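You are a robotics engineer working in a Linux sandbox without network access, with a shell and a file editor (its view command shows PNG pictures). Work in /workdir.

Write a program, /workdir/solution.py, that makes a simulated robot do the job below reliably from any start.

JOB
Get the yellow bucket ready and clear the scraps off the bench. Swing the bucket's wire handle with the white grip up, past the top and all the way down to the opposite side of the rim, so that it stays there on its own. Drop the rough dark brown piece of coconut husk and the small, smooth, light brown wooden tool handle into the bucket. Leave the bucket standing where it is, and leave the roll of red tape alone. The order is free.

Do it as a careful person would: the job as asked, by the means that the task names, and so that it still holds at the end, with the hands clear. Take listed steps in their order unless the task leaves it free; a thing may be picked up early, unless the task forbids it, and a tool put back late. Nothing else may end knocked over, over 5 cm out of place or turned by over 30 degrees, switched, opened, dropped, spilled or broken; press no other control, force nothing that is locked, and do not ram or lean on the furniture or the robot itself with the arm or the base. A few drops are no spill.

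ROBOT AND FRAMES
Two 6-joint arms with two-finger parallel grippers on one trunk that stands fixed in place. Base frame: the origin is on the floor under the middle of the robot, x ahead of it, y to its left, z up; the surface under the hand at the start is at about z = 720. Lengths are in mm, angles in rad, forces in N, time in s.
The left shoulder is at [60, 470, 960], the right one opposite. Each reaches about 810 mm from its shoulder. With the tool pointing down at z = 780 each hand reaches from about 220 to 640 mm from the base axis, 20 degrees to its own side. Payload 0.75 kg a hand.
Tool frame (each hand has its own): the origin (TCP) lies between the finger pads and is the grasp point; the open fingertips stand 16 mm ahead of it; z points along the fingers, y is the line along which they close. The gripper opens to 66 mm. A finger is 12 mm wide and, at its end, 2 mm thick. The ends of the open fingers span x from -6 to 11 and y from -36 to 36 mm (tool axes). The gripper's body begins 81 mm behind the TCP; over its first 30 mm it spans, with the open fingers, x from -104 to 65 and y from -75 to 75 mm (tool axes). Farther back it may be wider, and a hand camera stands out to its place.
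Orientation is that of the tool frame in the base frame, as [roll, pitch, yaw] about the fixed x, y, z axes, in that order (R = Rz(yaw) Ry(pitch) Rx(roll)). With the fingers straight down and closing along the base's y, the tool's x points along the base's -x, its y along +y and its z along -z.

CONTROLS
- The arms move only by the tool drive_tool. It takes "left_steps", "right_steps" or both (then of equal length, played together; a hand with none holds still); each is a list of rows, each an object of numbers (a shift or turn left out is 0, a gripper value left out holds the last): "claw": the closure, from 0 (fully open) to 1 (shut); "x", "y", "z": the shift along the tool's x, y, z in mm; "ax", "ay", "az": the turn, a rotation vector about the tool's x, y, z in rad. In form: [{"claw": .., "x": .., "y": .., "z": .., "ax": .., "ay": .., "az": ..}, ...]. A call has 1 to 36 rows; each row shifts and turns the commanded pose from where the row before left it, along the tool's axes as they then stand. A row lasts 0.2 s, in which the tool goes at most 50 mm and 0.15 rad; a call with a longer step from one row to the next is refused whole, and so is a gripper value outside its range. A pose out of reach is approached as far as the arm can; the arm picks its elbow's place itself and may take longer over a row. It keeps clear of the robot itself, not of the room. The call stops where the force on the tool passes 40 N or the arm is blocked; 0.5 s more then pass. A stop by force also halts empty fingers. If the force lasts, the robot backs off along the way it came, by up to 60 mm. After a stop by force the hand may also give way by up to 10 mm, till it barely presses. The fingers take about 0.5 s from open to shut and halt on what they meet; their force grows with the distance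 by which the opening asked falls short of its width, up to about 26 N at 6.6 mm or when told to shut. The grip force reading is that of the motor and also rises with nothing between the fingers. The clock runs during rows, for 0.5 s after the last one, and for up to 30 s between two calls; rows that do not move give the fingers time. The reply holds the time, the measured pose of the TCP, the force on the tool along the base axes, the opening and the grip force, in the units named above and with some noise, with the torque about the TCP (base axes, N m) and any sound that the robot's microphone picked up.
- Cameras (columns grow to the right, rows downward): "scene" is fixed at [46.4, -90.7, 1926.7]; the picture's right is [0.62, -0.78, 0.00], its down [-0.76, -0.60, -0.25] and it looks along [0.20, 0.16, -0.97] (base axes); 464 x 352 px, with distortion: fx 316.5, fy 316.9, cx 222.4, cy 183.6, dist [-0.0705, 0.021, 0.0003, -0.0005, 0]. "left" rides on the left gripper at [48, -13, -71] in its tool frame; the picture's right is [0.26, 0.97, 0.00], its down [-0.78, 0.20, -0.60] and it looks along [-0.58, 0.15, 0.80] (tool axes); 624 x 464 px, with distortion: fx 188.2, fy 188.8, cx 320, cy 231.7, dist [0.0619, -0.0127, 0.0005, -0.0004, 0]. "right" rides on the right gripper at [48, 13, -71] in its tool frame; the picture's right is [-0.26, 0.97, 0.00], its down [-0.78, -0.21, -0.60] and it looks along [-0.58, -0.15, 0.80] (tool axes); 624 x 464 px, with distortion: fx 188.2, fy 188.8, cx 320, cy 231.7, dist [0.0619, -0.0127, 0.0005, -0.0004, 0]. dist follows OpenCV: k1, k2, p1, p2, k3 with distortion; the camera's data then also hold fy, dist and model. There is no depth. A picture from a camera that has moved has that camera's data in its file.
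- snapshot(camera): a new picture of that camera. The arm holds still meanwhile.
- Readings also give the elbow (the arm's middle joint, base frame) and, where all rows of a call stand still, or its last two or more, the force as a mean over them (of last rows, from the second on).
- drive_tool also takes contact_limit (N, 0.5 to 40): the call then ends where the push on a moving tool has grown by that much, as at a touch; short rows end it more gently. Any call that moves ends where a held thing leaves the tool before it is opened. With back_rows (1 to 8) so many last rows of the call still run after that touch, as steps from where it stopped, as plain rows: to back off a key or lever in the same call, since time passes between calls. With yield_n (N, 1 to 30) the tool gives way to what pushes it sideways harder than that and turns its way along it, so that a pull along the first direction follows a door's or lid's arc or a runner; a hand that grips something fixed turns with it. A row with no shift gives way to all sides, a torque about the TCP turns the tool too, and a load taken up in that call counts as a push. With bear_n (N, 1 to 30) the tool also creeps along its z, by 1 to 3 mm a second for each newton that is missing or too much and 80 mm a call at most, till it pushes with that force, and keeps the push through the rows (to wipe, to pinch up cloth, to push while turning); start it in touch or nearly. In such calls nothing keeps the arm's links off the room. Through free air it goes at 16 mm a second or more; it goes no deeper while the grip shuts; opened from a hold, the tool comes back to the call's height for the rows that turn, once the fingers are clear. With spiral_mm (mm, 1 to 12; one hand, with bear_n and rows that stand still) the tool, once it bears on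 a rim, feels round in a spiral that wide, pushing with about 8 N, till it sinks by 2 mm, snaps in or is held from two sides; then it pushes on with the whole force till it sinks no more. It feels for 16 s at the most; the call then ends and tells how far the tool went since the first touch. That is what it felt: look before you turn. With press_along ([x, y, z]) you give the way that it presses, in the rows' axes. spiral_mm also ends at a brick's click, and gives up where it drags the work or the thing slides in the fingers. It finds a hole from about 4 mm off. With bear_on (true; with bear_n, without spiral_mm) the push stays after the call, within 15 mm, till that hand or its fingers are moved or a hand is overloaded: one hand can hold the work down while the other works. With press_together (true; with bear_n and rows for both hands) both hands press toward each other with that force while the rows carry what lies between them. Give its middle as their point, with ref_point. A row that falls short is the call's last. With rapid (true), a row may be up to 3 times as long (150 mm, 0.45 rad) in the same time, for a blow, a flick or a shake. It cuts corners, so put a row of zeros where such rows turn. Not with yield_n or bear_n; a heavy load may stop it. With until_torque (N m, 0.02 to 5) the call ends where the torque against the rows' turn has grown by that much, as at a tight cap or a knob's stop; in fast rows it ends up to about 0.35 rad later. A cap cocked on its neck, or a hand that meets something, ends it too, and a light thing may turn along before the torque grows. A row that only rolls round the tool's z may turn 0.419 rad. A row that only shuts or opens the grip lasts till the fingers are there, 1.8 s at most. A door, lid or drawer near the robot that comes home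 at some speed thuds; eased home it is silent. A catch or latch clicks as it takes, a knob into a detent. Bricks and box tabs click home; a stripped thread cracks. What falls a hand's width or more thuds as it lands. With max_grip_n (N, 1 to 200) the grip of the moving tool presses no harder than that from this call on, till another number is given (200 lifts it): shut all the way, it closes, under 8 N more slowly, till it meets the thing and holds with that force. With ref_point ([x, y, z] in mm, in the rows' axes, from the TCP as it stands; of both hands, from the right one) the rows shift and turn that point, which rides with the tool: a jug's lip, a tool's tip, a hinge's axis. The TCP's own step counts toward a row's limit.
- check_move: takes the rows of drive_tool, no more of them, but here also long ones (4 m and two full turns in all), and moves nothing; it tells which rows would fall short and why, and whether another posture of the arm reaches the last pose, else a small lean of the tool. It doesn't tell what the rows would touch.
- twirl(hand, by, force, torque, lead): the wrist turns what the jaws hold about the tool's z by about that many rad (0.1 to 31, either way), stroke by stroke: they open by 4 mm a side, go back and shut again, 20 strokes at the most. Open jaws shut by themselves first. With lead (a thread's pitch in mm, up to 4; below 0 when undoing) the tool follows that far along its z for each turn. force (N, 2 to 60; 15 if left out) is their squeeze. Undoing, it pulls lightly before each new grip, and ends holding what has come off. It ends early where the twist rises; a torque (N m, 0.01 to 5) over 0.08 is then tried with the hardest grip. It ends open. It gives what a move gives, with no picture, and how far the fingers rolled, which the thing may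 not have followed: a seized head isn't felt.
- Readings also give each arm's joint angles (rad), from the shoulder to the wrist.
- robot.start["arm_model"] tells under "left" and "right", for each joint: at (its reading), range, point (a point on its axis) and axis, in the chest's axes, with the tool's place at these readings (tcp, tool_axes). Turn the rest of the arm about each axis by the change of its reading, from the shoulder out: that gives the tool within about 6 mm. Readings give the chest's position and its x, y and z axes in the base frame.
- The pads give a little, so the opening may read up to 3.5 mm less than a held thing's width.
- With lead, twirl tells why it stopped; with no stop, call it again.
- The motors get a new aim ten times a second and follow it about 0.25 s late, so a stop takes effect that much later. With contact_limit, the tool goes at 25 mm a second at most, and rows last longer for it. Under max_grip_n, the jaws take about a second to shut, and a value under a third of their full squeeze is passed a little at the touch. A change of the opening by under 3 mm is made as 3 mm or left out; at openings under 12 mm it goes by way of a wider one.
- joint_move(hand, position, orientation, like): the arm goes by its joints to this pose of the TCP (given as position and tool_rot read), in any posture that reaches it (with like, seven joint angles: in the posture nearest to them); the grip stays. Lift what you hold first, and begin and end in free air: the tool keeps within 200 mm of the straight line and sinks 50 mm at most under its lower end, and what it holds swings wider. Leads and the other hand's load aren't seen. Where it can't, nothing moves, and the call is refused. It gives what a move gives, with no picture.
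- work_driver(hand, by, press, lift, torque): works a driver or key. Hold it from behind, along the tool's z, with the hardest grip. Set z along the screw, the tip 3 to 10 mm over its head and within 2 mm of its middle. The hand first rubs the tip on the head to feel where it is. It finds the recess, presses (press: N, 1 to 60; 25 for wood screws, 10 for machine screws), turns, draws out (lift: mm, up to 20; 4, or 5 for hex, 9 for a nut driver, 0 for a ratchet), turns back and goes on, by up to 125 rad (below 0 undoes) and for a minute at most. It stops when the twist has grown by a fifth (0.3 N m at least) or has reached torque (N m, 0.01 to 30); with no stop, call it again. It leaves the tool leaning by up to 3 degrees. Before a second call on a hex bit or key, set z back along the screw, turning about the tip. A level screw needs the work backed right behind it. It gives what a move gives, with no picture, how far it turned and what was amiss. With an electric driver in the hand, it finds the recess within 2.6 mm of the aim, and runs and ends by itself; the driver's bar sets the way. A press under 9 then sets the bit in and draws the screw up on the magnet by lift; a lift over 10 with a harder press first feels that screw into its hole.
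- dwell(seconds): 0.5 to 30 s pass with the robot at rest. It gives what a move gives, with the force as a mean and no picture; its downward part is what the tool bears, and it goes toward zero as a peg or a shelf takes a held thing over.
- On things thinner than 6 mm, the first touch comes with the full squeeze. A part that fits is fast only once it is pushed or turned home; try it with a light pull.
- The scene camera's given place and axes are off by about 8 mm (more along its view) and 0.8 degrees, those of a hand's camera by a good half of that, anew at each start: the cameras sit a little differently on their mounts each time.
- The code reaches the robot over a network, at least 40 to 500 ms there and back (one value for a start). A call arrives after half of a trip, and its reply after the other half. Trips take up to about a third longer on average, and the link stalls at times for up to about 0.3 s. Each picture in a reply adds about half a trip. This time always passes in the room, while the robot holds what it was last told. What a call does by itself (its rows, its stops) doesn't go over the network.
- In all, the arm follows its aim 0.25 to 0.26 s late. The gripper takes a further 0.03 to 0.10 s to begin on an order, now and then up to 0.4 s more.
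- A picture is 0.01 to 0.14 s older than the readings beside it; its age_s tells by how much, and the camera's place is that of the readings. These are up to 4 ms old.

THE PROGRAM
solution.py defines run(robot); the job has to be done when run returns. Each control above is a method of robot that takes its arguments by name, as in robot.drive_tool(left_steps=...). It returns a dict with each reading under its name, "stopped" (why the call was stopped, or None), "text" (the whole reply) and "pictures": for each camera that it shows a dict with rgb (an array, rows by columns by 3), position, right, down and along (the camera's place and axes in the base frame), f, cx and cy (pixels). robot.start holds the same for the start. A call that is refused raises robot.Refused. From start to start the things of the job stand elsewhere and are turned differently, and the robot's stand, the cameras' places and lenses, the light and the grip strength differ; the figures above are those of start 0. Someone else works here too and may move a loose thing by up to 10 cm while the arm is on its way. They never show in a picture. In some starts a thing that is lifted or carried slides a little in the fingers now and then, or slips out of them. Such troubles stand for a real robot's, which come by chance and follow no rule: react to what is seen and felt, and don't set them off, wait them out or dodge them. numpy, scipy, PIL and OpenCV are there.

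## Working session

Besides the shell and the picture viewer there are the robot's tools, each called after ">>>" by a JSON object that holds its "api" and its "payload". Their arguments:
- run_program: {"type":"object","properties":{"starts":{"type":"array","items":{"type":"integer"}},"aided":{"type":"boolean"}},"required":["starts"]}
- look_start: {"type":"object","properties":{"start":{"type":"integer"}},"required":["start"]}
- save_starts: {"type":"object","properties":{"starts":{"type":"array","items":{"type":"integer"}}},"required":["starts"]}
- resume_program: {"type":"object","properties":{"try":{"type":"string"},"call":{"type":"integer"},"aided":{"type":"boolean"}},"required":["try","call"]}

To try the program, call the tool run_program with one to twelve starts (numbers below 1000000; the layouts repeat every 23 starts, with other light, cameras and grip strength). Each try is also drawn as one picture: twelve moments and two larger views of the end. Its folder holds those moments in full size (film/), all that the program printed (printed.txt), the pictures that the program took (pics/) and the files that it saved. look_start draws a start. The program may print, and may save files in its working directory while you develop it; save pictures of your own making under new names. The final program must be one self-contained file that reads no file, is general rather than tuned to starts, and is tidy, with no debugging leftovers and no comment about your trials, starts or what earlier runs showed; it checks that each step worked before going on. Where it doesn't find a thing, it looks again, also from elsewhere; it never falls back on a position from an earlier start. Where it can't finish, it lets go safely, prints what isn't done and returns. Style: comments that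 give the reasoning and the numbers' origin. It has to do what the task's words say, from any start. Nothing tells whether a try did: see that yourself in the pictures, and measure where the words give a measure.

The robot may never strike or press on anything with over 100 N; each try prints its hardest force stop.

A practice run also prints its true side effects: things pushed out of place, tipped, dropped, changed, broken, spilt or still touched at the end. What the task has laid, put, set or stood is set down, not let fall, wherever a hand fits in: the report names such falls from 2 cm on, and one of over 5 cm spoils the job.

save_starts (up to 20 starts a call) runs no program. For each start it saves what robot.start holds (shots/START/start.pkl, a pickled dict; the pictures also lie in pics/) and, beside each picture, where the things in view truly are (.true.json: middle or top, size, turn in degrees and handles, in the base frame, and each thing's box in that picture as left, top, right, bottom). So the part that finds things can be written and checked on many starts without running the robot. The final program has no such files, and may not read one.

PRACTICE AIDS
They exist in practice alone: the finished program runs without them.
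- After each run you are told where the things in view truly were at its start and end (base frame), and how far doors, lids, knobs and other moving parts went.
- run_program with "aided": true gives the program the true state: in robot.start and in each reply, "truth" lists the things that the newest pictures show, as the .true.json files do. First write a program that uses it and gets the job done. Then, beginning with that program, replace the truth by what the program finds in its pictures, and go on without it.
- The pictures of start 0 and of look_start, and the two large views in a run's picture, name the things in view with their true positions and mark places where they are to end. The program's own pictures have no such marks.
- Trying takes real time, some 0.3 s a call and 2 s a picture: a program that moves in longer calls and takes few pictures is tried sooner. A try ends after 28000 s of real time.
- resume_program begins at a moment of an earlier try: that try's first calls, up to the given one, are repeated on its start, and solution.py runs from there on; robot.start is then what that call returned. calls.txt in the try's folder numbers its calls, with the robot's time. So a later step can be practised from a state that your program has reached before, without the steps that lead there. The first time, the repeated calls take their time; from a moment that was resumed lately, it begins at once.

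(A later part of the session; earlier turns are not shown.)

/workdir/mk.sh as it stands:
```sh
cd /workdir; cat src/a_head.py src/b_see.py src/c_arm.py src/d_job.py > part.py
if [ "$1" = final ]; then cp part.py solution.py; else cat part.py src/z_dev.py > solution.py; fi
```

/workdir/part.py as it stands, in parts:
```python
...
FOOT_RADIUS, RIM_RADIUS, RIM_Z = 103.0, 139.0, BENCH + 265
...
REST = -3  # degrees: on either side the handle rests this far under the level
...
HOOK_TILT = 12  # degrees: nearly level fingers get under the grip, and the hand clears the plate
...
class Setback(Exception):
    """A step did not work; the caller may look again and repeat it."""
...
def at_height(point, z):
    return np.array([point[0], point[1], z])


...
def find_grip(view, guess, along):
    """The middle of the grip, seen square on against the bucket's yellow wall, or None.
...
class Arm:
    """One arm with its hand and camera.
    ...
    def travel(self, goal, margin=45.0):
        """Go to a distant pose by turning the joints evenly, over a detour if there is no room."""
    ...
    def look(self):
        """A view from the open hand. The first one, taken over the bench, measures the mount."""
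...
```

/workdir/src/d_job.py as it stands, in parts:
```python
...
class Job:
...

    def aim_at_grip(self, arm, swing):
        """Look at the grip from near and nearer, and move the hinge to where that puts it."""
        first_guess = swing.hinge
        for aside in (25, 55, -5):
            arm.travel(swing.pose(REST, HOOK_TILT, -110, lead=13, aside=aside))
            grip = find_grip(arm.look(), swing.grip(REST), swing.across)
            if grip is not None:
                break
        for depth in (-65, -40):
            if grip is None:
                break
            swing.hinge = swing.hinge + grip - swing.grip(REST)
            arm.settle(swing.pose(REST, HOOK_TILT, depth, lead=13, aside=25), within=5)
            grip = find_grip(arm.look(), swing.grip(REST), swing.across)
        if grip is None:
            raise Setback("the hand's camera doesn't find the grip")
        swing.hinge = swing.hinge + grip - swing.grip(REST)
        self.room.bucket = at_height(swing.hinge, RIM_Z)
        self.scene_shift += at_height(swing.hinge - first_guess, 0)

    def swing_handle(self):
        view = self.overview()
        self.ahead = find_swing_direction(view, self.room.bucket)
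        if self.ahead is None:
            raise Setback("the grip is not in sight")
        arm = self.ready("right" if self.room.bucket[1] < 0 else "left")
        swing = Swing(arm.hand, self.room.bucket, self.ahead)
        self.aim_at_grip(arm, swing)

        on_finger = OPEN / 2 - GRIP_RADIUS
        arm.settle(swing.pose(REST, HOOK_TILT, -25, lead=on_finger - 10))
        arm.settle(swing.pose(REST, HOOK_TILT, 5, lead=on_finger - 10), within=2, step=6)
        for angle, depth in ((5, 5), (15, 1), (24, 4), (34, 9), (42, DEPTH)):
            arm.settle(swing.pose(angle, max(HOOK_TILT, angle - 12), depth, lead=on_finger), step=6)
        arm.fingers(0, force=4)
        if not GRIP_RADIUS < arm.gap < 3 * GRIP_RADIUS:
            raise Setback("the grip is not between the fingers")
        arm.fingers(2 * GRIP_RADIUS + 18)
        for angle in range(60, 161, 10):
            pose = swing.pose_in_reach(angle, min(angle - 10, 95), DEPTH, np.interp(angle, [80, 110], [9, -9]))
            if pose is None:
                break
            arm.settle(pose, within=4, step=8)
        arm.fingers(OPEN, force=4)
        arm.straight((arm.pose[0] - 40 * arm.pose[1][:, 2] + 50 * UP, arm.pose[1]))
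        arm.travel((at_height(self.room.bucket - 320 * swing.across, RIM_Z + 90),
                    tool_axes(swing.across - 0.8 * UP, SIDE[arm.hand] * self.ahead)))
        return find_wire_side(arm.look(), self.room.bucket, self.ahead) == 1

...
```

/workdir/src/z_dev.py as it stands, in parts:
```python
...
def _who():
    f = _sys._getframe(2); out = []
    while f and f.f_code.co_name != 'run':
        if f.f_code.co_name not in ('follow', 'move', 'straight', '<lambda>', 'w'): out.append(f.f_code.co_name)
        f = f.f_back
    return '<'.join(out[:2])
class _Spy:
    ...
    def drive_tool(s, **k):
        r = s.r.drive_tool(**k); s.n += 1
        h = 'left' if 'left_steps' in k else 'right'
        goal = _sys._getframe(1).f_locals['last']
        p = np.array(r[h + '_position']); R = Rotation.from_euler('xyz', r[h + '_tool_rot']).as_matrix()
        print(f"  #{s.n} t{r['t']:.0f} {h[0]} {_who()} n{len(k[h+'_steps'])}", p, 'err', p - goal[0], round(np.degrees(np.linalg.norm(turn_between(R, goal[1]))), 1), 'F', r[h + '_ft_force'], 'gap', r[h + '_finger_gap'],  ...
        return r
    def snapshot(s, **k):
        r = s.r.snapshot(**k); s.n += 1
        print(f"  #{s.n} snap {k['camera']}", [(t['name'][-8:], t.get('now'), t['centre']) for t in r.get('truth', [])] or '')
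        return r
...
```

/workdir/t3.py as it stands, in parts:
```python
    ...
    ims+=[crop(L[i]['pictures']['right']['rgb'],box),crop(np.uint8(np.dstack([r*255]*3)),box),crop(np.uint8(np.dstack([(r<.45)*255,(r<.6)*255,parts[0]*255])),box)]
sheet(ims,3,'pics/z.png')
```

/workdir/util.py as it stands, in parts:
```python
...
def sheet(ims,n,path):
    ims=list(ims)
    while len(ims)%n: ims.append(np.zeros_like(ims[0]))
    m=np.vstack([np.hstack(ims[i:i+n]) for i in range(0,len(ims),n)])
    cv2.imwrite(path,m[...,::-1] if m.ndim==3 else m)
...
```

```bash
cd /workdir && cut -c1-230 runs/006_start1/printed.txt | head -105; cat > sh.py <<'E'
import sys,glob
from util import *
d=glob.glob('runs/'+sys.argv[1]+'*')[0]; fs=sorted(glob.glob(d+'/pics/*.png'))
if len(sys.argv)>2: fs=[f for f in fs if int(f.split('/')[-1].split('_')[0]) in map(int,sys.argv[2:])]
else: fs=[f for f in fs if '/000_' not in f]
ims=[]
for f in fs:
    im=cv2.resize(cv2.imread(f),(416,310) if len(fs)>6 else (624,464),interpolation=cv2.INTER_AREA)[...,::-1].copy(); cv2.putText(im,f.split('/')[-1][:-4],(3,im.shape[0]-8),0,.6,(0,255,0),2); ims.append(im)
sheet(ims,4 if len(fs)>6 else min(3,len(fs)),'pics/z.png')
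E
python sh.py 006
```

```text
  #1 snap scene [('t handle', 93.0, [260.0, 12.0, 958.0]), ('nut husk', None, [308.0, -209.0, 748.0]), ('bucket', None, [392.0, 13.0, 852.0]), ('n handle', None, [342.0, 195.0, 732.0]), ('ing tape', None, [272.0, -387.0, 729.0])]
 > find_bucket [378.1 16.8 985. ] 0.1s
 > find_tape [ 249.5 -378.4 740. ] 0.0s
 > find_swing_direction [1. 0. 0.] 0.0s
  #2 t2 l travel<ready n8 [331.7 381.7 955.1] err [1.7 1.7 5.1] 0.9 F [1.9, -0.2, 5.9] gap 66.0  
  #3 t3 l look<ready n1 [331.7 381.5 954.3] err [ 0.  -0.2 -0.8] 0.1 F [2.4, 0.2, 5.7] gap 66.0  
  #4 snap left [('t handle', 93.0, [260.0, 12.0, 958.0]), ('nut husk', None, [308.0, -209.0, 748.0]), ('bucket', None, [392.0, 13.0, 852.0]), ('n handle', None, [342.0, 195.0, 732.0]), ('ing tape', None, [272.0, -387.0, 729.0])]
 > measure_mount [-8. 1.4 7.4] 0.3s
 > find_tape None 0.0s
  #5 t11 l travel<aim_at_grip n33 [109.9 -13.7 990. ] err [ 1.1 -2.  -6.1] 1.3 F [-0.3, -3.1, 4.1] gap 66.0  
  #6 t12 l look<aim_at_grip n1 [109.7 -13.5 987.9] err [-0.2  0.2 -2.1] 0.3 F [0.7, 2.6, 2.9] gap 66.0  
  #7 snap left [('t handle', 93.0, [260.0, 12.0, 958.0]), ('nut husk', None, [308.0, -209.0, 748.0]), ('bucket', None, [392.0, 13.0, 852.0]), ('n handle', None, [342.0, 195.0, 732.0]), ('ing tape', None, [272.0, -387.0, 729.0]), (
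 > find_grip [239.2 10.8 943.3] 0.1s
  #8 t14 l settle<aim_at_grip n4 [158.4 -16.8 966.4] err [-4.3  0.9 -6.5] 1.0 F [-3.1, -9.8, 0.0] gap 66.0  
  #9 t14 l settle<aim_at_grip n1 [163.4 -18.5 965.5] err [ 0.7 -0.8 -7.4] 1.0 F [-3.8, -16.8, -3.3] gap 66.0  
  #10 t15 l settle<aim_at_grip n1 [163.7 -18.2 971.8] err [ 1.  -0.5 -1.1] 0.3 F [-3.7, -17.6, -5.1] gap 66.0  
  #11 t16 l look<aim_at_grip n1 [163.7 -18.2 971.9] err [0.  0.  0.1] 0.0 F [-4.5, -18.8, -5.5] gap 66.0  
  #12 snap left [('t handle', 93.0, [260.0, 12.0, 958.0]), ('nut husk', None, [308.0, -209.0, 748.0]), ('bucket', None, [392.0, 13.0, 852.0]), ('n handle', None, [342.0, 195.0, 732.0]), ('e drawer', 0.0, [303.0, 81.0, 606.0]), ('i
 > find_grip [240.9 11.6 946.4] 0.0s
  #13 t17 l settle<aim_at_grip n2 [187.9 -14.8 968.7] err [-1.   2.1 -2.1] 0.4 F [-3.8, -18.0, -5.2] gap 66.0  
  #14 t18 l look<aim_at_grip n1 [188.9 -14.2 968.9] err [1.  0.6 0.2] 0.2 F [0.4, 4.3, -4.3] gap 66.0  
  #15 snap left [('t handle', 93.0, [260.0, 12.0, 958.0]), ('nut husk', None, [308.0, -209.0, 748.0]), ('bucket', None, [392.0, 13.0, 852.0]), ('n handle', None, [342.0, 195.0, 732.0]), ('e drawer', 0.0, [303.0, 81.0, 606.0]), ('i
 > find_grip None 0.1s
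SETBACK the hand's camera doesn't find the grip
  #16 t19 l fingers<let_go n1 [188.9 -14.2 968.9] err [0. 0. 0.] 0.0 F [0.1, 3.2, -5.0] gap 66.0  
  #17 t26 l travel<park n32 [ 304.4  468.  1159.5] err [ 4.4 -2.  19.5] 2.7 F [10.8, -0.8, 7.3] gap 66.0  
  #18 t27 r fingers<let_go n1 [ 300.4 -469.9 1157.2] err [0. 0. 0.] 0.0 F [-1.8, 0.3, -1.1] gap 66.0  
  #19 snap scene [('t handle', 93.0, [260.0, 12.0, 958.0]), ('nut husk', None, [308.0, -209.0, 748.0]), ('bucket', None, [392.0, 13.0, 852.0]), ('n handle', None, [342.0, 195.0, 732.0]), ('ing tape', None, [272.0, -387.0, 729.0])]
 > find_bucket [378.1 16.8 985. ] 0.1s
 > find_tape [ 249.3 -378. 740. ] 0.0s
 > find_scraps [Scrap(centre=([ 289.3, -204.1, 748. ]), along=([-0.5, 0.8, 0. ]), size=(139, 27, 56), misfit=(1.0882244432347472), whole=True)] 0.1s
 > plan_grasp ('right', ([ 291.6, -207.6, 750.9]), ([-1.1, 1.7, -9.8]), ([ 8.4, 5.5, -0. ]), 66.0) 0.1s
  #20 t29 r travel<ready n8 [ 331.  -381.1  954.1] err [ 1.  -1.1  4.1] 0.9 F [2.1, -0.2, 5.9] gap 66.0  
  #21 t30 r look<ready n1 [ 330.6 -381.2  953.4] err [-0.4 -0.1 -0.7] 0.1 F [3.2, 0.0, 7.2] gap 66.0  
  #22 snap right [('t handle', 93.0, [260.0, 12.0, 958.0]), ('nut husk', None, [308.0, -209.0, 748.0]), ('bucket', None, [392.0, 13.0, 852.0]), ('n handle', None, [342.0, 195.0, 732.0]), ('ing tape', None, [272.0, -387.0, 729.0]),
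 > measure_mount [ 4. 2.8 -11.2] 0.2s
 > find_tape [ 274.8 -376.1 740. ] 0.0s
  #23 t33 r travel<pick n9 [ 306.9 -229.4  864.9] err [ 1.6 -1.  -3.4] 0.5 F [7.1, 3.4, 2.6] gap 66.0  
  #24 t34 r settle<pick n1 [ 303.7 -227.4  863.8] err [-1.6  1.  -4.5] 0.6 F [9.9, 6.3, -1.2] gap 66.0  
  #25 t34 r look<pick n1 [ 303.6 -227.4  863.7] err [-0.1  0.  -0.1] 0.0 F [10.4, 6.9, -0.6] gap 66.0  
  #26 snap right [('t handle', 93.0, [260.0, 12.0, 958.0]), ('nut husk', None, [308.0, -209.0, 748.0]), ('bucket', None, [392.0, 13.0, 852.0]), ('n handle', None, [342.0, 195.0, 732.0]), ('ing tape', None, [272.0, -387.0, 729.0]),
 > find_scraps [Scrap(centre=([ 308. , -199.6, 748. ]), along=([-0.5, 0.9, 0. ]), size=(139, 27, 56), misfit=(1.2019485823885356), whole=True), Scrap(centre=([ 308.7, -200.2, 733.5]), along=([-0.5, 0.9, 0. ]), size=(139, 56, 27), 
 > plan_grasp ('right', ([ 310.1, -203.2, 750.9]), ([-1. , 1.8, -9.8]), ([8.7, 4.9, 0. ]), 66.0) 0.0s
  #27 t36 r travel<pick n2 [ 314.9 -215.5  812.1] err [-0.8 -2.3  7.4] 0.7 F [-3.3, -4.3, 4.7] gap 66.0  
  #28 t37 r settle<pick n1 [ 314.  -214.4  802.1] err [-1.7 -1.2 -2.6] 0.4 F [-8.4, -7.4, 4.5] gap 66.0  
  #29 t38 r look<pick n1 [ 314.1 -214.3  801.9] err [ 0.1  0.1 -0.2] 0.0 F [-8.9, -8.8, 3.9] gap 66.0  
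  #30 snap right [('t handle', 93.0, [260.0, 12.0, 958.0]), ('nut husk', None, [308.0, -209.0, 748.0]), ('bucket', None, [392.0, 13.0, 852.0]), ('n handle', None, [342.0, 195.0, 732.0]), ('ing tape', None, [272.0, -387.0, 729.0]),
 > find_scraps [Scrap(centre=([ 306.8, -203.2, 748. ]), along=([-0.5, 0.9, 0. ]), size=(139, 27, 56), misfit=(1.4211496651649833), whole=True), Scrap(centre=([ 306.4, -205.9, 733.5]), along=([-0.5, 0.9, 0. ]), size=(139, 56, 27), 
 > plan_grasp ('right', ([ 308.8, -206.9, 750.9]), ([-1. , 1.8, -9.8]), ([8.7, 4.9, 0. ]), 66.0) 0.1s
  #31 t39 r settle<pick n1 [ 315.9 -212.3  799. ] err [2.3 3.1 2.1] 0.4 F [-2.2, -1.2, 5.9] gap 66.0  
  #32 t40 r settle<pick n1 [ 315.6 -212.6  797.4] err [2.  2.8 0.5] 0.6 F [3.0, 2.5, 4.4] gap 66.0  
  #33 t40 r settle<pick n1 [ 314.  -215.7  795.6] err [ 0.4 -0.3 -1.3] 0.3 F [3.5, 2.7, 3.5] gap 66.0  
  #34 t43 r pick<clear n10 [ 308.2 -210.6  750.5] err [-0.6 -3.7 -0.4] 0.5 F [-1.0, -2.4, 5.8] gap 66.0  
  #35 t44 r fingers<pick n1 [ 308.5 -210.4  750.2] err [ 0.3  0.2 -0.3] 0.1 F [-0.4, -2.6, 6.3] gap 24.1  
  #36 t46 r pick<clear n9 [ 314.5 -229.6  855.4] err [ -6.6  -1.  -12.9] 1.9 F [-1.8, 0.2, -9.5] gap 24.1  
 > plan_drop (([ 367.2, 0. , 1085. ]), ([ 367.2, 0. , 1025. ]), ([ 2.7, 4.2, -8.7])) 0.2s
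  #37 t54 r travel<drop n33 [ 370.3   -0.3 1092. ] err [ 3.1 -0.3  7. ] 1.9 F [-12.0, -19.1, -10.1] gap 23.9  
  #38 t55 r drop<clear n1 [ 370.8    5.3 1074. ] err [  3.6   5.3 -11. ] 1.1 F [12.1, 18.2, 9.0] gap 23.9  
  #39 t56 r drop<clear n3 [ 367.     0.3 1021. ] err [-0.2  0.3 -4. ] 0.6 F [12.8, 20.0, 4.6] gap 23.9  
  #40 t57 r drop<clear n3 [375.   11.8 979.1] err [-3.1 -5.  14.1] 2.3 F [-12.1, -19.8, -6.0] gap 23.9  
  #41 t59 r drop<clear n4 [379.7  18.3 921.9] err [1.6 1.5 6.9] 0.3 F [2.5, 3.6, 5.7] gap 23.9  
  #42 t60 r drop<clear n3 [378.9  17.4 876.5] err [0.8 0.6 1.5] 0.2 F [2.7, 3.5, 4.7] gap 23.9  
  #43 t61 r drop<clear n3 [385.9  28.7 832.3] err [-3.1 -4.8 -7.7] 1.2 F [-11.8, -17.5, 2.2] gap 23.9  
  #44 t62 r fingers<drop n1 [387.   29.8 832.8] err [1.1 1.1 0.5] 0.5 F [-9.5, -14.0, 3.8] gap 65.8  
  #45 t63 r drop<clear n3 [379.1  18.2 856.5] err [  1.    1.4 -18.5] 1.2 F [11.9, 18.8, -4.3] gap 65.8  
  #46 t64 r drop<clear n3 [377.8  15.4 909.9] err [-0.3 -1.4 -5.1] 0.9 F [-1.5, -1.9, -8.3] gap 65.8  
  #47 t65 r look<drop n1 [377.8  15.2 910. ] err [ 0.  -0.2  0.1] 0.1 F [-0.5, -2.6, -9.3] gap 65.8  
  #48 snap right [('t handle', 93.0, [260.0, 13.0, 958.0]), ('nut husk', None, [416.0, 18.0, 737.0]), ('bucket', None, [392.0, 13.0, 852.0]), ('n handle', None, [342.0, 195.0, 732.0]), ('e drawer', 0.0, [303.0, 81.0, 606.0]), ('er
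 > find_tape None 0.0s
  #49 t67 r drop<clear n3 [378.6  18.8 963.9] err [ 0.5  2.  -1.1] 0.2 F [0.7, 2.4, -6.5] gap 65.8  
  #50 t68 r look<drop n1 [378.4  18.7 965.2] err [-0.2 -0.1  1.3] 0.2 F [4.1, 7.2, -3.7] gap 65.8  
  #51 snap right [('t handle', 93.0, [260.0, 13.0, 958.0]), ('nut husk', None, [416.0, 18.0, 737.0]), ('bucket', None, [392.0, 13.0, 852.0]), ('n handle', None, [342.0, 195.0, 732.0]), ('e drawer', 0.0, [303.0, 81.0, 606.0]), ('er
 > find_tape None 0.0s
  #52 t69 r drop<clear n4 [ 368.6    4.1 1033.9] err [1.4 4.1 8.9] 0.6 F [13.7, 19.4, 5.8] gap 65.8  
  #53 t70 r look<drop n1 [ 368.4    4.1 1033.6] err [-0.2  0.  -0.3] 0.1 F [13.3, 18.8, 5.8] gap 65.8  
  #54 snap right [('t handle', 93.0, [260.0, 13.0, 958.0]), ('nut husk', None, [416.0, 18.0, 737.0]), ('bucket', None, [392.0, 13.0, 852.0]), ('n handle', None, [342.0, 195.0, 732.0]), ('e drawer', 0.0, [303.0, 81.0, 606.0])]
 > find_tape None 0.0s
  #55 t72 r drop<clear n3 [ 365.4    1.1 1086.5] err [-1.8  1.1  1.5] 0.4 F [-5.7, -6.5, -10.0] gap 65.8  
True
  #56 t72 l fingers<let_go n1 [ 304.   468.3 1159.5] err [-0.4  0.3  0. ] 0.2 F [9.7, -1.3, 8.3] gap 66.0  
  #57 t73 r fingers<let_go n1 [ 365.4    1.2 1087.8] err [0.  0.1 1.3] 0.1 F [-6.5, -8.4, -9.8] gap 65.8  
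  #58 t78 r travel<park n20 [ 304.5 -472.9 1156.4] err [ 4.5 -2.9 16.4] 2.1 F [11.7, 1.5, 9.6] gap 65.8  
  #59 snap scene [('t handle', 93.0, [260.0, 13.0, 958.0]), ('nut husk', None, [416.0, 18.0, 737.0]), ('bucket', None, [392.0, 13.0, 852.0]), ('n handle', None, [342.0, 195.0, 732.0]), ('ing tape', None, [272.0, -387.0, 729.0])]
 > find_bucket [378.3 16.7 985. ] 0.1s
 > find_tape [ 249.7 -378.1 740. ] 0.0s
 > find_scraps [Scrap(centre=([329.8, 201. , 732.5]), along=([0., 1., 0.]), size=(75, 25, 25), misfit=(0.8845630144489184), whole=True)] 0.0s
 > plan_grasp ('left', ([329.9, 206. , 735.2]), ([-0.1, -4.1, -9.1]), ([-10. , 0.3, 0. ]), 66.0) 0.1s
  #60 t82 l travel<pick n16 [332.3 256.5 849.9] err [0.9 1.7 5.1] 1.2 F [3.1, 0.2, 5.2] gap 66.0  
  #61 t83 l settle<pick n1 [330.7 254.  844. ] err [-0.7 -0.8 -0.8] 0.4 F [2.7, 0.8, 5.4] gap 66.0  
  #62 t83 l look<pick n1 [330.7 254.  843.8] err [ 0.   0.  -0.2] 0.1 F [2.8, 1.0, 5.9] gap 66.0  
  #63 snap left [('t handle', 93.0, [260.0, 13.0, 958.0]), ('nut husk', None, [416.0, 18.0, 737.0]), ('bucket', None, [392.0, 13.0, 852.0]), ('n handle', None, [342.0, 195.0, 732.0]), ('e drawer', 0.0, [303.0, 81.0, 606.0]), ('ing
 > find_scraps [Scrap(centre=([350.7, 192.8, 732.5]), along=([-0., 1., 0.]), size=(75, 25, 25), misfit=(0.8285758393016782), whole=True)] 0.1s
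 > plan_grasp ('left', ([350.6, 197.8, 735.2]), ([ 0. , -4.1, -9.1]), ([-10., -0., 0.]), 66.0) 0.1s
  #64 t85 l travel<pick n3 [346.4 223.7 783.8] err [-4.2  3.5 -1.6] 0.7 F [-8.1, 5.7, 5.3] gap 66.0  
  #65 t86 l settle<pick n1 [350.7 219.3 784.3] err [ 0.1 -0.9 -1.1] 0.1 F [-8.8, 6.2, 3.0] gap 66.0  
  #66 t87 l look<pick n1 [351.1 219.1 784.4] err [ 0.4 -0.2  0.1] 0.1 F [-9.3, 7.1, 4.9] gap 66.0  
  #67 snap left [('t handle', 93.0, [260.0, 13.0, 958.0]), ('nut husk', None, [416.0, 18.0, 737.0]), ('bucket', None, [392.0, 13.0, 852.0]), ('n handle', None, [342.0, 195.0, 732.0]), ('e drawer', 0.0, [303.0, 81.0, 606.0]), ('ing
 > find_scraps [Scrap(centre=([347.8, 197.5, 732.5]), along=([-0., 1., 0.]), size=(75, 25, 25), misfit=(0.8532419039591748), whole=True)] 0.0s
 > plan_grasp ('left', ([347.8, 202.6, 735.2]), ([ 0. , -4.1, -9.1]), ([-10. , -0.1, -0. ]), 66.0) 0.0s
  #68 t88 l settle<pick n1 [352.1 217.8 781.5] err [ 4.5 -3.9  3.4] 0.4 F [2.9, -2.2, 5.5] gap 66.0  
  #69 t89 l settle<pick n1 [348.  221.1 778.1] err [ 0.4 -0.6 -0. ] 0.3 F [1.3, -2.0, 3.1] gap 66.0  
  #70 t91 l pick<clear n12 [343.4 211.7 738.9] err [-4.4 13.2 12.8] 0.4 F [-1.9, 0.7, 0.1] gap 66.0 stopped in row 11 (left hand): the force on the tool changed by as much as was asked; the commanded pose now lies on the row's lin
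  #71 t92 l fingers<pick n1 [342.7 212.5 738.9] err [-0.7  0.8  0. ] 0.9 F [-5.2, 2.9, -0.2] gap 23.5  
  #72 t95 l pick<clear n8 [348.2 249.3 840.5] err [ 0.8 -2.1 -4.3] 0.9 F [10.0, -6.7, -7.0] gap 23.4  
 > plan_drop (([ 366.8, 33.1, 1085. ]), ([ 366.8, 33.1, 1025. ]), ([ 2.9, -4.1, -8.7])) 0.2s
```

View /workdir/pics/z.png

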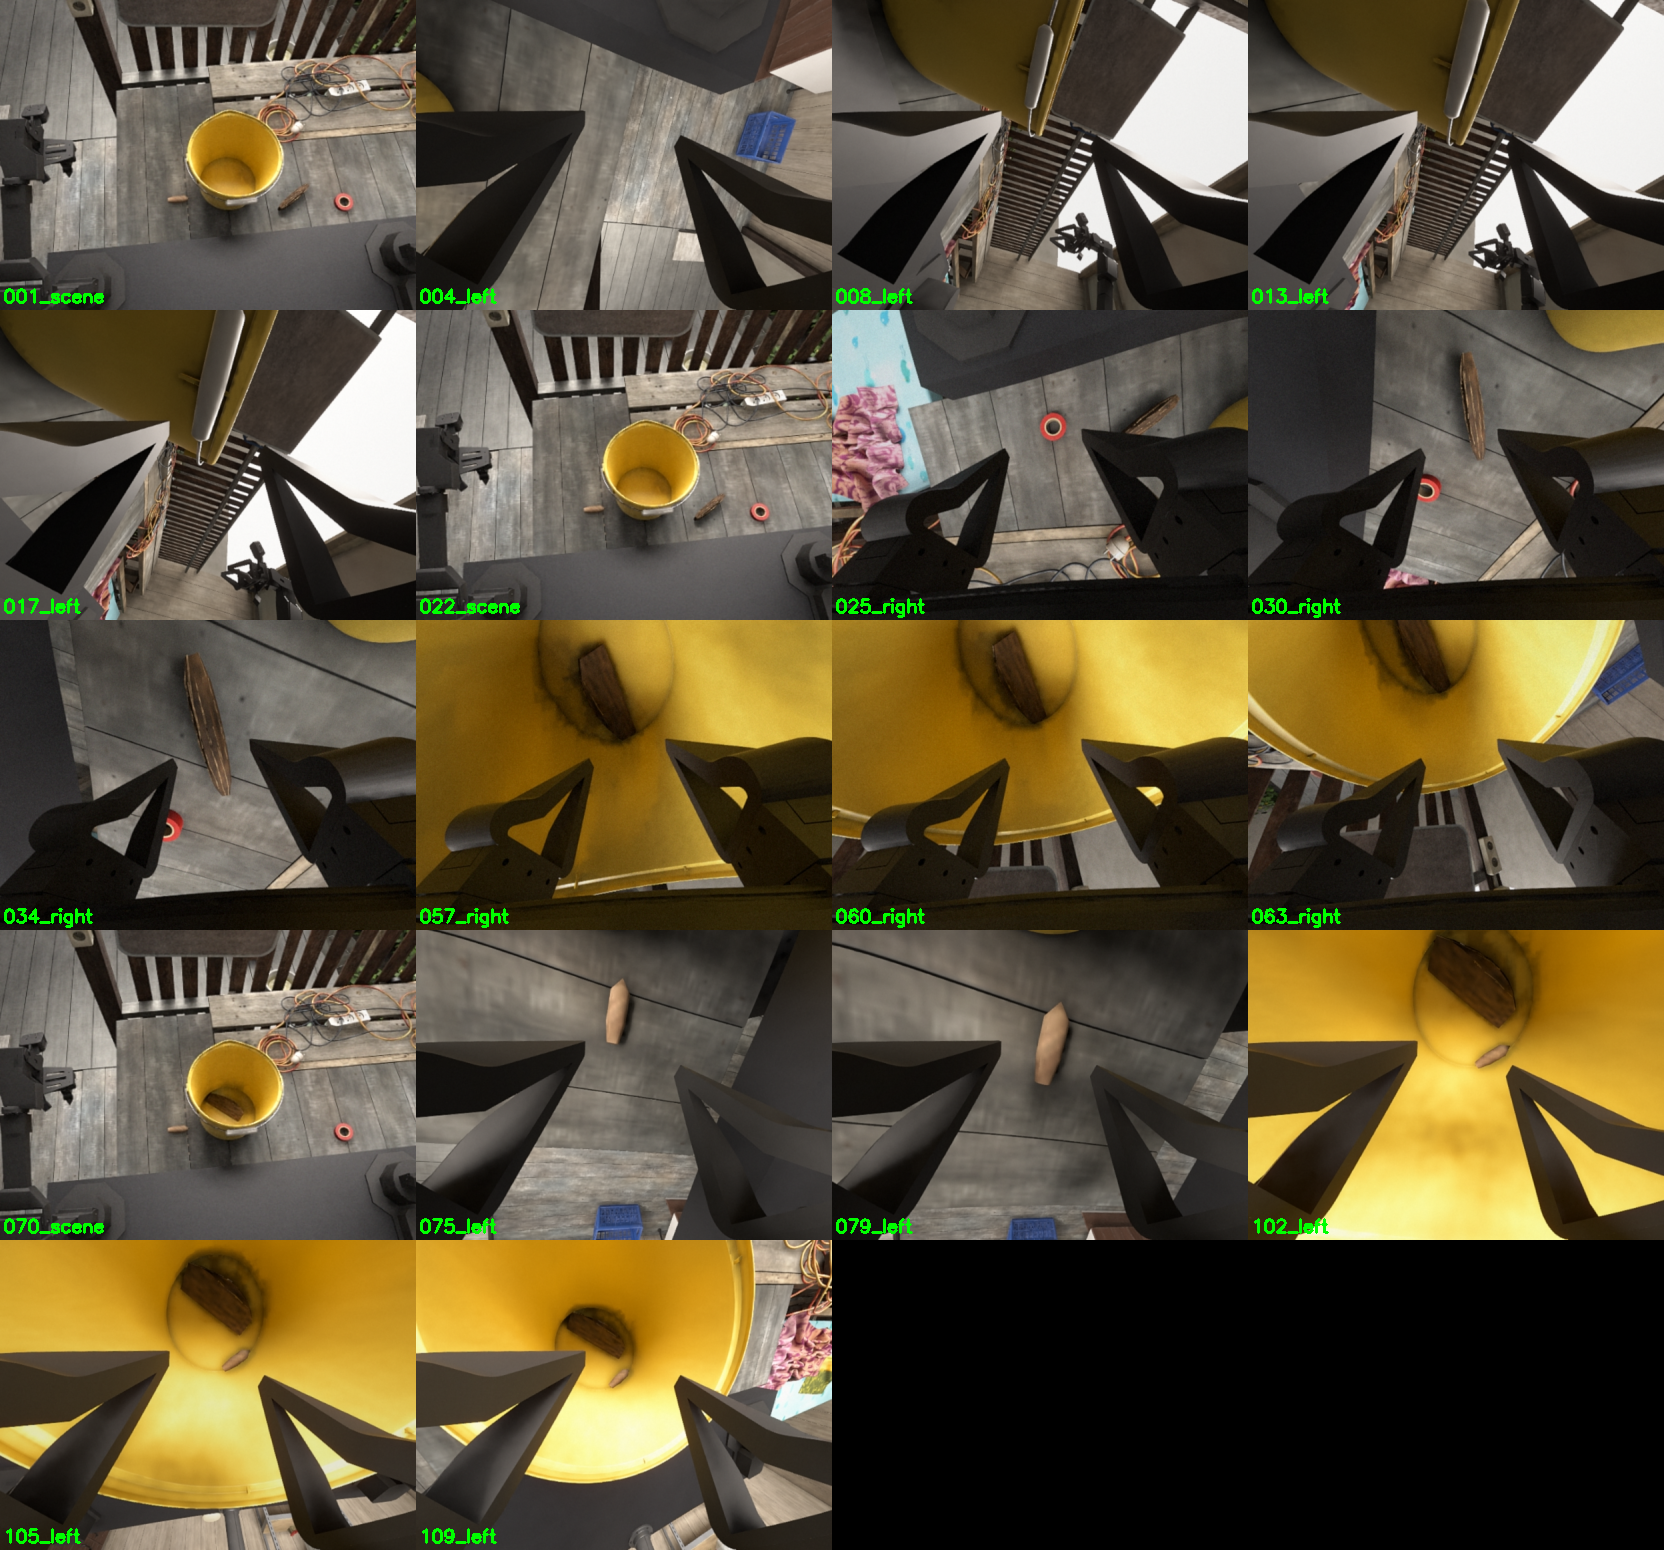

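```bash
cd /workdir && python - <<'E'
s=open('src/d_job.py').read()
a=s.index('    def aim_at_grip'); b=s.index('    def swing_handle')
s=s[:a]+'''    def aim_at_grip(self, arm, swing):
        """Look at the grip from near and nearer, and move the hinge to where that puts it."""
        first_guess = swing.hinge
        for distance, asides in ((110, (15, -20, 45)), (55, (10, -5, 25))):
            for aside in asides:
                pose = swing.pose(REST, HOOK_TILT, -distance, lead=13, aside=aside + arm.mount[0][0])
                arm.travel(pose)
                arm.settle(pose, within=6)
                grip = find_grip(arm.look(), swing.grip(REST), swing.across)
                if grip is not None:
                    break
            else:
                raise Setback("the hand's camera doesn't find the grip")
            swing.hinge = swing.hinge + grip - swing.grip(REST)
            self.room.bucket = at_height(swing.hinge, RIM_Z)
        self.scene_shift += at_height(swing.hinge - first_guess, 0)

'''+s[b:]
open('src/d_job.py','w').write(s)
s=open('src/z_dev.py').read()
s+='''_settle = Arm.settle
def settle(s, *a, **k):
    _settle(s, *a, **k)
    if s.robot.aided and _sys._getframe(1).f_code.co_name in ('swing_handle', 'hook', 'swing_over'): s.robot.snapshot(camera=s.hand)
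Arm.settle = settle
'''
s=s.replace("'<'.join(out[:2])","'<'.join(list(dict.fromkeys(out))[:2])").replace("for t in r.get('truth', [])]","for t in r.get('truth', []) if 'bucket' in t['name']]").replace("r['stopped'] or ''","(r['stopped'] or '')[:70]")
open('src/z_dev.py','w').write(s)
E
sh mk.sh
```

```text
(no output)
```

>>> {"api": "run_program", "payload": {"starts": [1], "aided": true}}

```text
start 1: the program ran to its end; ended at 188 s after 160 calls; force stops 0; side effects: none; picture: runs/007_start1/film.png
truly, at the start (base frame, mm): bucket handle middle [260.0, 12.0, 958.0], turned to 93.0 degrees (shut 93.0, open -93.0); piece of coconut husk middle [308.0, -209.0, 748.0], turned 123.0 degrees; bucket middle [392.0, 13.0, 852.0], turned -90.0 degrees; loose wooden handle middle [342.0, 195.0, 732.0], turned -90.0 degrees; insulating tape middle [272.0, -387.0, 729.0], turned -90.0 degrees
truly, at the end (base frame, mm): bucket handle middle [521.0, 15.0, 958.0], turned to -93.0 degrees (shut 93.0, open -93.0); piece of coconut husk middle [384.0, 43.0, 737.0], turned -146.0 degrees; bucket middle [389.0, 14.0, 852.0], turned -89.0 degrees; loose wooden handle middle [417.0, -62.0, 736.0], turned 19.0 degrees; insulating tape middle [272.0, -387.0, 729.0], turned -90.0 degrees
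truly, parts that move: bucket handle turns from 93 (shut) to -93 (open) degrees: 93 at the start, -93 to 93 on the way, -93 at the end; tape drawer slides from 0 (shut) to 260 (open) mm: 0 at the start, 0 to 0 on the way, 0 at the end
])) 0.2s
  #138 t160 l travel<drop n36 [ 417.9  217.1 1117.4] err [-0.7  5.   5.3] 0.9 F [-11.2, 8.4, -8.9] gap 23.1  
  #139 t163 l travel<drop n10 [ 375.    36.3 1087.6] err [1.9 5.7 2.6] 1.3 F [-9.5, 14.0, -6.7] gap 23.1  
  #140 t164 l drop<clear n1 [ 374.5   29.3 1088.3] err [ 1.4 -1.3  3.3] 0.6 F [-2.7, 5.2, 0.1] gap 23.1  
  #141 t165 l drop<clear n4 [ 372.5   28.6 1025.4] err [-0.6 -2.   0.4] 0.5 F [2.9, -4.3, 5.4] gap 23.1  
  #142 t166 l drop<clear n4 [371.9  32.  963. ] err [-1.2  1.4 -2. ] 0.3 F [-12.4, 16.5, -4.4] gap 23.1  
  #143 t168 l drop<clear n3 [386.5  13.3 914.3] err [ 1.8 -1.  -0.7] 0.4 F [-15.5, 22.1, -4.4] gap 23.1  
  #144 t169 l drop<clear n3 [409.8 -18.1 876.6] err [1.9 0.2 1.6] 0.2 F [4.3, -4.6, 3.9] gap 23.1  
  #145 t170 l drop<clear n2 [409.4 -18.3 842.9] err [ 1.5 -0.   2.9] 0.5 F [2.7, -4.3, 5.5] gap 23.1  
  #146 t171 l fingers<drop n1 [409.3 -18.2 841.3] err [-0.1  0.1 -1.6] 0.0 F [4.5, -6.0, 5.0] gap 65.9  
  #147 t172 l drop<clear n2 [405.3 -14.  855.2] err [ -2.6   4.3 -19.8] 1.8 F [-6.2, 9.4, -5.3] gap 65.9  
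  #148 t174 l drop<clear n4 [384.7  12.9 908.1] err [-0.  -1.4 -6.9] 0.5 F [-0.3, 0.8, -7.6] gap 65.9  
  #149 t175 l look<drop n1 [384.8  13.1 910.3] err [0.1 0.2 2.2] 0.1 F [-2.6, 4.5, -7.7] gap 65.9  
  #150 snap left [('t handle', -93.0, [521.0, 15.0, 958.0]), ('bucket', None, [389.0, 14.0, 852.0])]
 > find_tape None 0.0s
  #151 t176 l drop<clear n3 [373.7  26.7 970. ] err [ 0.6 -3.9  5. ] 0.2 F [14.3, -19.2, 3.4] gap 65.9  
  #152 t177 l look<drop n1 [373.3  27.2 969.3] err [-0.4  0.5 -0.7] 0.1 F [15.0, -19.8, 2.7] gap 65.9  
  #153 snap left [('t handle', -93.0, [521.0, 15.0, 958.0]), ('bucket', None, [389.0, 14.0, 852.0])]
 > find_tape None 0.0s
  #154 t178 l drop<clear n3 [ 372.1   28.6 1028.1] err [-1.  -2.   3.1] 0.2 F [10.4, -15.6, 4.0] gap 65.9  
  #155 t179 l look<drop n1 [ 372.1   29.4 1028.8] err [0.  0.8 0.7] 0.4 F [10.3, -16.8, 3.8] gap 65.9  
  #156 snap left [('t handle', -93.0, [521.0, 15.0, 958.0]), ('bucket', None, [389.0, 14.0, 852.0])]
 > find_tape None 0.0s
  #157 t180 l drop<clear n3 [ 373.6   30.4 1086.6] err [ 0.5 -0.2  1.6] 0.7 F [-3.8, 4.9, -6.8] gap 65.9  
True
  #158 t181 l fingers<let_go n1 [ 373.6   30.4 1086.8] err [0.  0.  0.2] 0.0 F [-1.3, 1.4, -6.5] gap 65.9  
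  #159 t188 l travel<park n29 [ 300.5  470.4 1153.7] err [ 0.5  0.4 13.7] 1.3 F [9.6, -1.3, 8.0] gap 65.9  
  #160 t188 r fingers<let_go n1 [ 304.3 -472.9 1159.9] err [-0.9 -0.5 -0.6] 0.1 F [3.1, -1.3, 3.7] gap 65.8
```

```bash
cd /workdir && cut -c1-170 runs/007_start1/printed.txt | sed -n '10,/let_go/p'; python sh.py 007 $(ls runs/007_start1/pics/*.png | xargs -n1 basename | cut -d_ -f1 | sed -n 7,26p)
```

```text
  #5 t11 l travel<aim_at_grip n32 [108.7   3.4 991.2] err [-0.1 -2.9 -4.9] 1.0 F [-1.1, -3.4, 3.9] gap 66.0  
  #6 t12 l settle<aim_at_grip n1 [109.    6.1 985. ] err [  0.2  -0.2 -11.1] 1.5 F [-4.5, -13.2, -1.7] gap 66.0  
  #7 t12 l settle<aim_at_grip n1 [108.8   7.  990. ] err [-0.   0.7 -6.1] 0.8 F [-5.9, -17.9, -3.8] gap 66.0  
  #8 t13 l settle<aim_at_grip n1 [108.6   7.5 992.7] err [-0.2  1.2 -3.4] 0.6 F [1.5, -1.6, -6.8] gap 66.0  
  #9 t14 l look<aim_at_grip n1 [108.6   7.5 992.8] err [0.  0.  0.1] 0.0 F [1.5, 0.3, -7.3] gap 66.0  
  #10 snap left [('t handle', 93.0, [260.0, 12.0, 958.0]), ('bucket', None, [392.0, 13.0, 852.0])]
 > find_grip [235.6 12.4 943.4] 0.0s
  #11 t15 l travel<aim_at_grip n3 [166.    8.7 973. ] err [-2.9  1.8  2.1] 0.6 F [-4.1, -16.9, -5.1] gap 66.0  
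  #12 t16 l settle<aim_at_grip n1 [169.6   8.4 973.6] err [0.7 1.5 2.7] 0.6 F [-1.6, -3.1, -3.7] gap 66.0  
  #13 t17 l look<aim_at_grip n1 [169.8   8.4 973.6] err [0.2 0.  0. ] 0.1 F [-0.7, 4.1, -3.9] gap 66.0  
  #14 snap left [('t handle', 93.0, [260.0, 12.0, 958.0]), ('bucket', None, [392.0, 13.0, 852.0])]
 > find_grip [238.8 13.3 945.3] 0.0s
  #15 t18 l settle<swing_handle n3 [201.4  24.9 966.5] err [-0.  -2.9 -0.1] 0.4 F [-3.3, -16.0, -5.5] gap 66.0  
  #16 t19 l settle<swing_handle n1 [201.7  26.2 967.9] err [ 0.3 -1.6  1.3] 0.3 F [-1.8, -15.5, -5.9] gap 66.0  
  #17 snap left [('t handle', 93.0, [260.0, 12.0, 958.0]), ('bucket', None, [392.0, 13.0, 852.0])]
  #18 t21 l settle<swing_handle n6 [229.3  28.  964.4] err [-1.5  0.2  4.1] 0.5 F [-2.3, -12.0, -1.9] gap 66.0  
  #19 t22 l settle<swing_handle n1 [231.9  28.6 961.9] err [1.1 0.8 1.6] 0.3 F [-2.3, -11.2, -2.1] gap 66.0  
  #20 t23 l settle<swing_handle n1 [232.   28.5 961.9] err [1.2 0.7 1.6] 0.4 F [-0.3, -0.5, 0.0] gap 66.0  
  #21 t24 l settle<swing_handle n1 [231.9  28.7 962.1] err [1.1 0.9 1.8] 0.3 F [2.0, 8.3, 0.3] gap 66.0  
  #22 t24 l settle<swing_handle n1 [230.7  28.7 963.2] err [-0.1  0.9  2.9] 0.6 F [2.3, 14.7, 3.3] gap 66.0  
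  #23 snap left [('t handle', 93.0, [260.0, 12.0, 958.0]), ('bucket', None, [392.0, 13.0, 852.0])]
  #24 t26 l settle<swing_handle n5 [230.8  25.8 973.4] err [ -2.4  -2.  -17.5] 2.4 F [0.0, 0.2, -8.4] gap 66.0  
  #25 t27 l settle<swing_handle n3 [232.1  26.3 991.2] err [-1.1 -1.5  0.3] 0.3 F [-1.2, 0.0, -8.7] gap 66.0  
  #26 snap left [('t handle', 85.5, [260.0, 12.0, 975.0]), ('bucket', None, [393.0, 12.0, 852.0])]
  #27 t29 l settle<swing_handle n5 [ 234.7   26.2 1017.4] err [ 0.9 -1.6  0.1] 0.2 F [1.0, 0.9, -9.1] gap 66.0  
  #28 snap left [('t handle', 75.5, [264.0, 12.0, 998.0]), ('bucket', None, [393.0, 12.0, 852.0])]
  #29 t31 l settle<swing_handle n4 [ 242.8   27.8 1037.4] err [-1.7  0.  -1.3] 0.3 F [-1.5, -0.6, -8.0] gap 66.0  
  #30 snap left [('t handle', 67.1, [270.0, 13.0, 1017.0]), ('bucket', None, [393.0, 13.0, 852.0])]
  #31 t32 l settle<swing_handle n6 [ 266.9   27.2 1061.5] err [ 0.7 -0.6  1.1] 0.3 F [-1.5, -0.7, -7.8] gap 66.0  
  #32 snap left [('t handle', 56.4, [282.0, 13.0, 1039.0]), ('bucket', None, [393.0, 13.0, 852.0])]
  #33 t34 l settle<swing_handle n5 [ 289.1   27.8 1070.9] err [-0.1  0.  -1.3] 0.7 F [-1.5, -1.1, -8.3] gap 66.0  
  #34 snap left [('t handle', 50.4, [290.0, 13.0, 1050.0]), ('bucket', None, [393.0, 13.0, 852.0])]
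  #35 t39 l fingers<swing_handle n1 [ 289.8   27.6 1071.7] err [ 0.7 -0.2  0.8] 0.2 F [-0.3, 0.3, -2.4] gap 17.1  
  #36 t40 l fingers<swing_handle n1 [ 290.1   27.2 1074.2] err [ 0.3 -0.4  2.5] 0.4 F [-1.2, 2.2, -6.7] gap 38.2  
  #37 t41 l settle<swing_handle n5 [ 318.6   30.4 1101.6] err [-2.   2.6 14.4] 1.9 F [-6.4, 19.0, -9.2] gap 38.2  
  #38 t42 l settle<swing_handle n2 [ 320.5   28.  1091.9] err [-0.1  0.2  4.7] 0.8 F [-1.2, -2.7, 6.8] gap 38.1  
  #39 t43 l settle<swing_handle n1 [ 321.    27.5 1087.2] err [ 0.4 -0.3  0. ] 0.3 F [0.1, -2.7, 5.3] gap 38.1  
  #40 snap left [('t handle', 31.6, [321.0, 13.0, 1078.0]), ('bucket', None, [391.0, 13.0, 852.0])]
  #41 t44 l settle<swing_handle n4 [ 345.1   27.2 1092. ] err [ 0.2 -0.6 -4.8] 0.8 F [-9.1, 20.0, -10.2] gap 38.2  
  #42 t45 l settle<swing_handle n1 [ 345.9   27.3 1093.4] err [ 1.  -0.5 -3.4] 0.3 F [-8.1, 17.7, -11.0] gap 38.2  
  #43 snap left [('t handle', 22.1, [341.0, 13.0, 1088.0]), ('bucket', None, [391.0, 13.0, 852.0])]
  #44 t47 l settle<swing_handle n4 [ 370.2   28.5 1105.3] err [-0.3  0.8  3.1] 0.4 F [-12.8, 21.1, -13.0] gap 38.1  
  #45 snap left [('t handle', 11.1, [365.0, 13.0, 1095.0]), ('bucket', None, [391.0, 13.0, 852.0])]
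  #46 t48 l settle<swing_handle n3 [ 390.5   28.8 1102.4] err [-0.2  1.3  0.2] 0.9 F [-15.2, 18.9, -11.4] gap 38.1  
  #47 snap left [('t handle', 3.5, [383.0, 13.0, 1098.0]), ('bucket', None, [391.0, 13.0, 852.0])]
  #48 t50 l settle<swing_handle n3 [ 413.    26.1 1098.7] err [ 2.4 -0.9  0. ] 0.6 F [-4.9, 4.4, -1.9] gap 38.1  
  #49 snap left [('t handle', -5.5, [404.0, 13.0, 1097.0]), ('bucket', None, [391.0, 13.0, 852.0])]
  #50 t51 l settle<swing_handle n3 [ 428.9   26.7 1096.4] err [-0.7  0.3  4.7] 0.4 F [0.2, -0.3, 5.4] gap 38.1  
  #51 t52 l settle<swing_handle n1 [ 430.5   27.1 1092.1] err [0.9 0.7 0.4] 0.2 F [2.6, -3.3, 7.5] gap 38.2  
  #52 snap left [('t handle', -22.5, [442.0, 13.0, 1088.0]), ('bucket', None, [391.0, 13.0, 852.0])]
  #53 t54 l settle<swing_handle n4 [ 451.6   26.1 1075.2] err [-1.6 -0.1 -5.1] 1.0 F [-20.6, 17.1, -10.4] gap 38.1  
  #54 t54 l settle<swing_handle n1 [ 454.5   23.8 1076.8] err [ 1.3 -2.4 -3.5] 0.2 F [7.5, -6.5, 6.0] gap 38.1  
  #55 t55 l settle<swing_handle n1 [ 455.5   25.2 1074.1] err [ 2.3 -1.  -6.2] 0.3 F [15.8, -14.4, 9.3] gap 38.2  
  #56 t56 l settle<swing_handle n1 [ 454.5   26.2 1076.4] err [ 1.3  0.  -3.9] 0.8 F [18.5, -15.2, 8.4] gap 38.2  
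  #57 t57 l settle<swing_handle n1 [ 454.8   26.3 1075.2] err [ 1.6  0.1 -5.1] 0.6 F [14.4, -11.3, 2.7] gap 38.1  
  #58 snap left [('t handle', -33.1, [463.0, 13.0, 1076.0]), ('bucket', None, [391.0, 13.0, 852.0])]
  #59 t58 l settle<swing_handle n3 [ 470.2   27.  1077.1] err [-4.3  1.3 12. ] 1.2 F [14.3, -11.6, 9.4] gap 38.2  
  #60 t59 l settle<swing_handle n2 [ 473.1   27.4 1073.8] err [-1.4  1.7  8.7] 1.3 F [-2.2, 0.7, 2.7] gap 38.1  
  #61 t60 l settle<swing_handle n2 [ 476.3   27.5 1063.6] err [ 1.8  1.8 -1.5] 0.2 F [-21.4, 17.0, -10.5] gap 38.2  
  #62 snap left [('t handle', -43.8, [482.0, 13.0, 1061.0]), ('bucket', None, [390.0, 13.0, 852.0])]
  #63 t62 l settle<swing_handle n3 [ 492.1   25.6 1046.1] err [-0.7  0.5 -0.4] 0.5 F [-22.2, 17.1, -9.2] gap 38.2  
  #64 snap left [('t handle', -53.5, [496.0, 14.0, 1044.0]), ('bucket', None, [390.0, 13.0, 852.0])]
  #65 t63 l settle<swing_handle n4 [ 508.    23.7 1025.8] err [ 0.2 -1.6  0.9] 0.6 F [7.7, -5.2, 5.4] gap 38.3  
  #66 snap left [('t handle', -64.7, [510.0, 14.0, 1022.0]), ('bucket', None, [389.0, 13.0, 852.0])]
  #67 t65 l settle<swing_handle n4 [519.6  27.9 999.2] err [ 0.7  2.  -2.2] 0.1 F [-22.8, 17.9, -7.9] gap 38.2  
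  #68 snap left [('t handle', -79.8, [519.0, 15.0, 988.0]), ('bucket', None, [388.0, 14.0, 852.0])]
  #69 t66 l fingers<swing_handle n1 [519.9  26.9 997.8] err [ 0.3 -1.  -1.4] 0.1 F [8.6, -6.1, 5.7] gap 66.0  
  #70 t67 l swing_handle n3 [ 513.1   45.3 1073.5] err [-3.3 -3.9 -7.3] 0.4 F [4.4, -4.3, 4.0] gap 66.0  
  #71 t70 l travel<swing_handle n12 [ 390.6  335.7 1077.7] err [3.  2.4 2.7] 0.8 F [12.8, 0.8, 3.0] gap 66.0  
  #72 t71 l look<swing_handle n1 [ 389.7  336.  1077.6] err [-0.9  0.3 -0.1] 0.2 F [13.3, 0.4, 2.8] gap 66.0  
  #73 snap left [('t handle', -93.0, [521.0, 15.0, 958.0]), ('bucket', None, [388.0, 14.0, 852.0])]
 > find_wire_side 1 0.0s
True
  #74 t72 l fingers<let_go n1 [ 389.7  336.  1077.6] err [0. 0. 0.] 0.0 F [14.1, 1.5, 2.7] gap 66.0  
```

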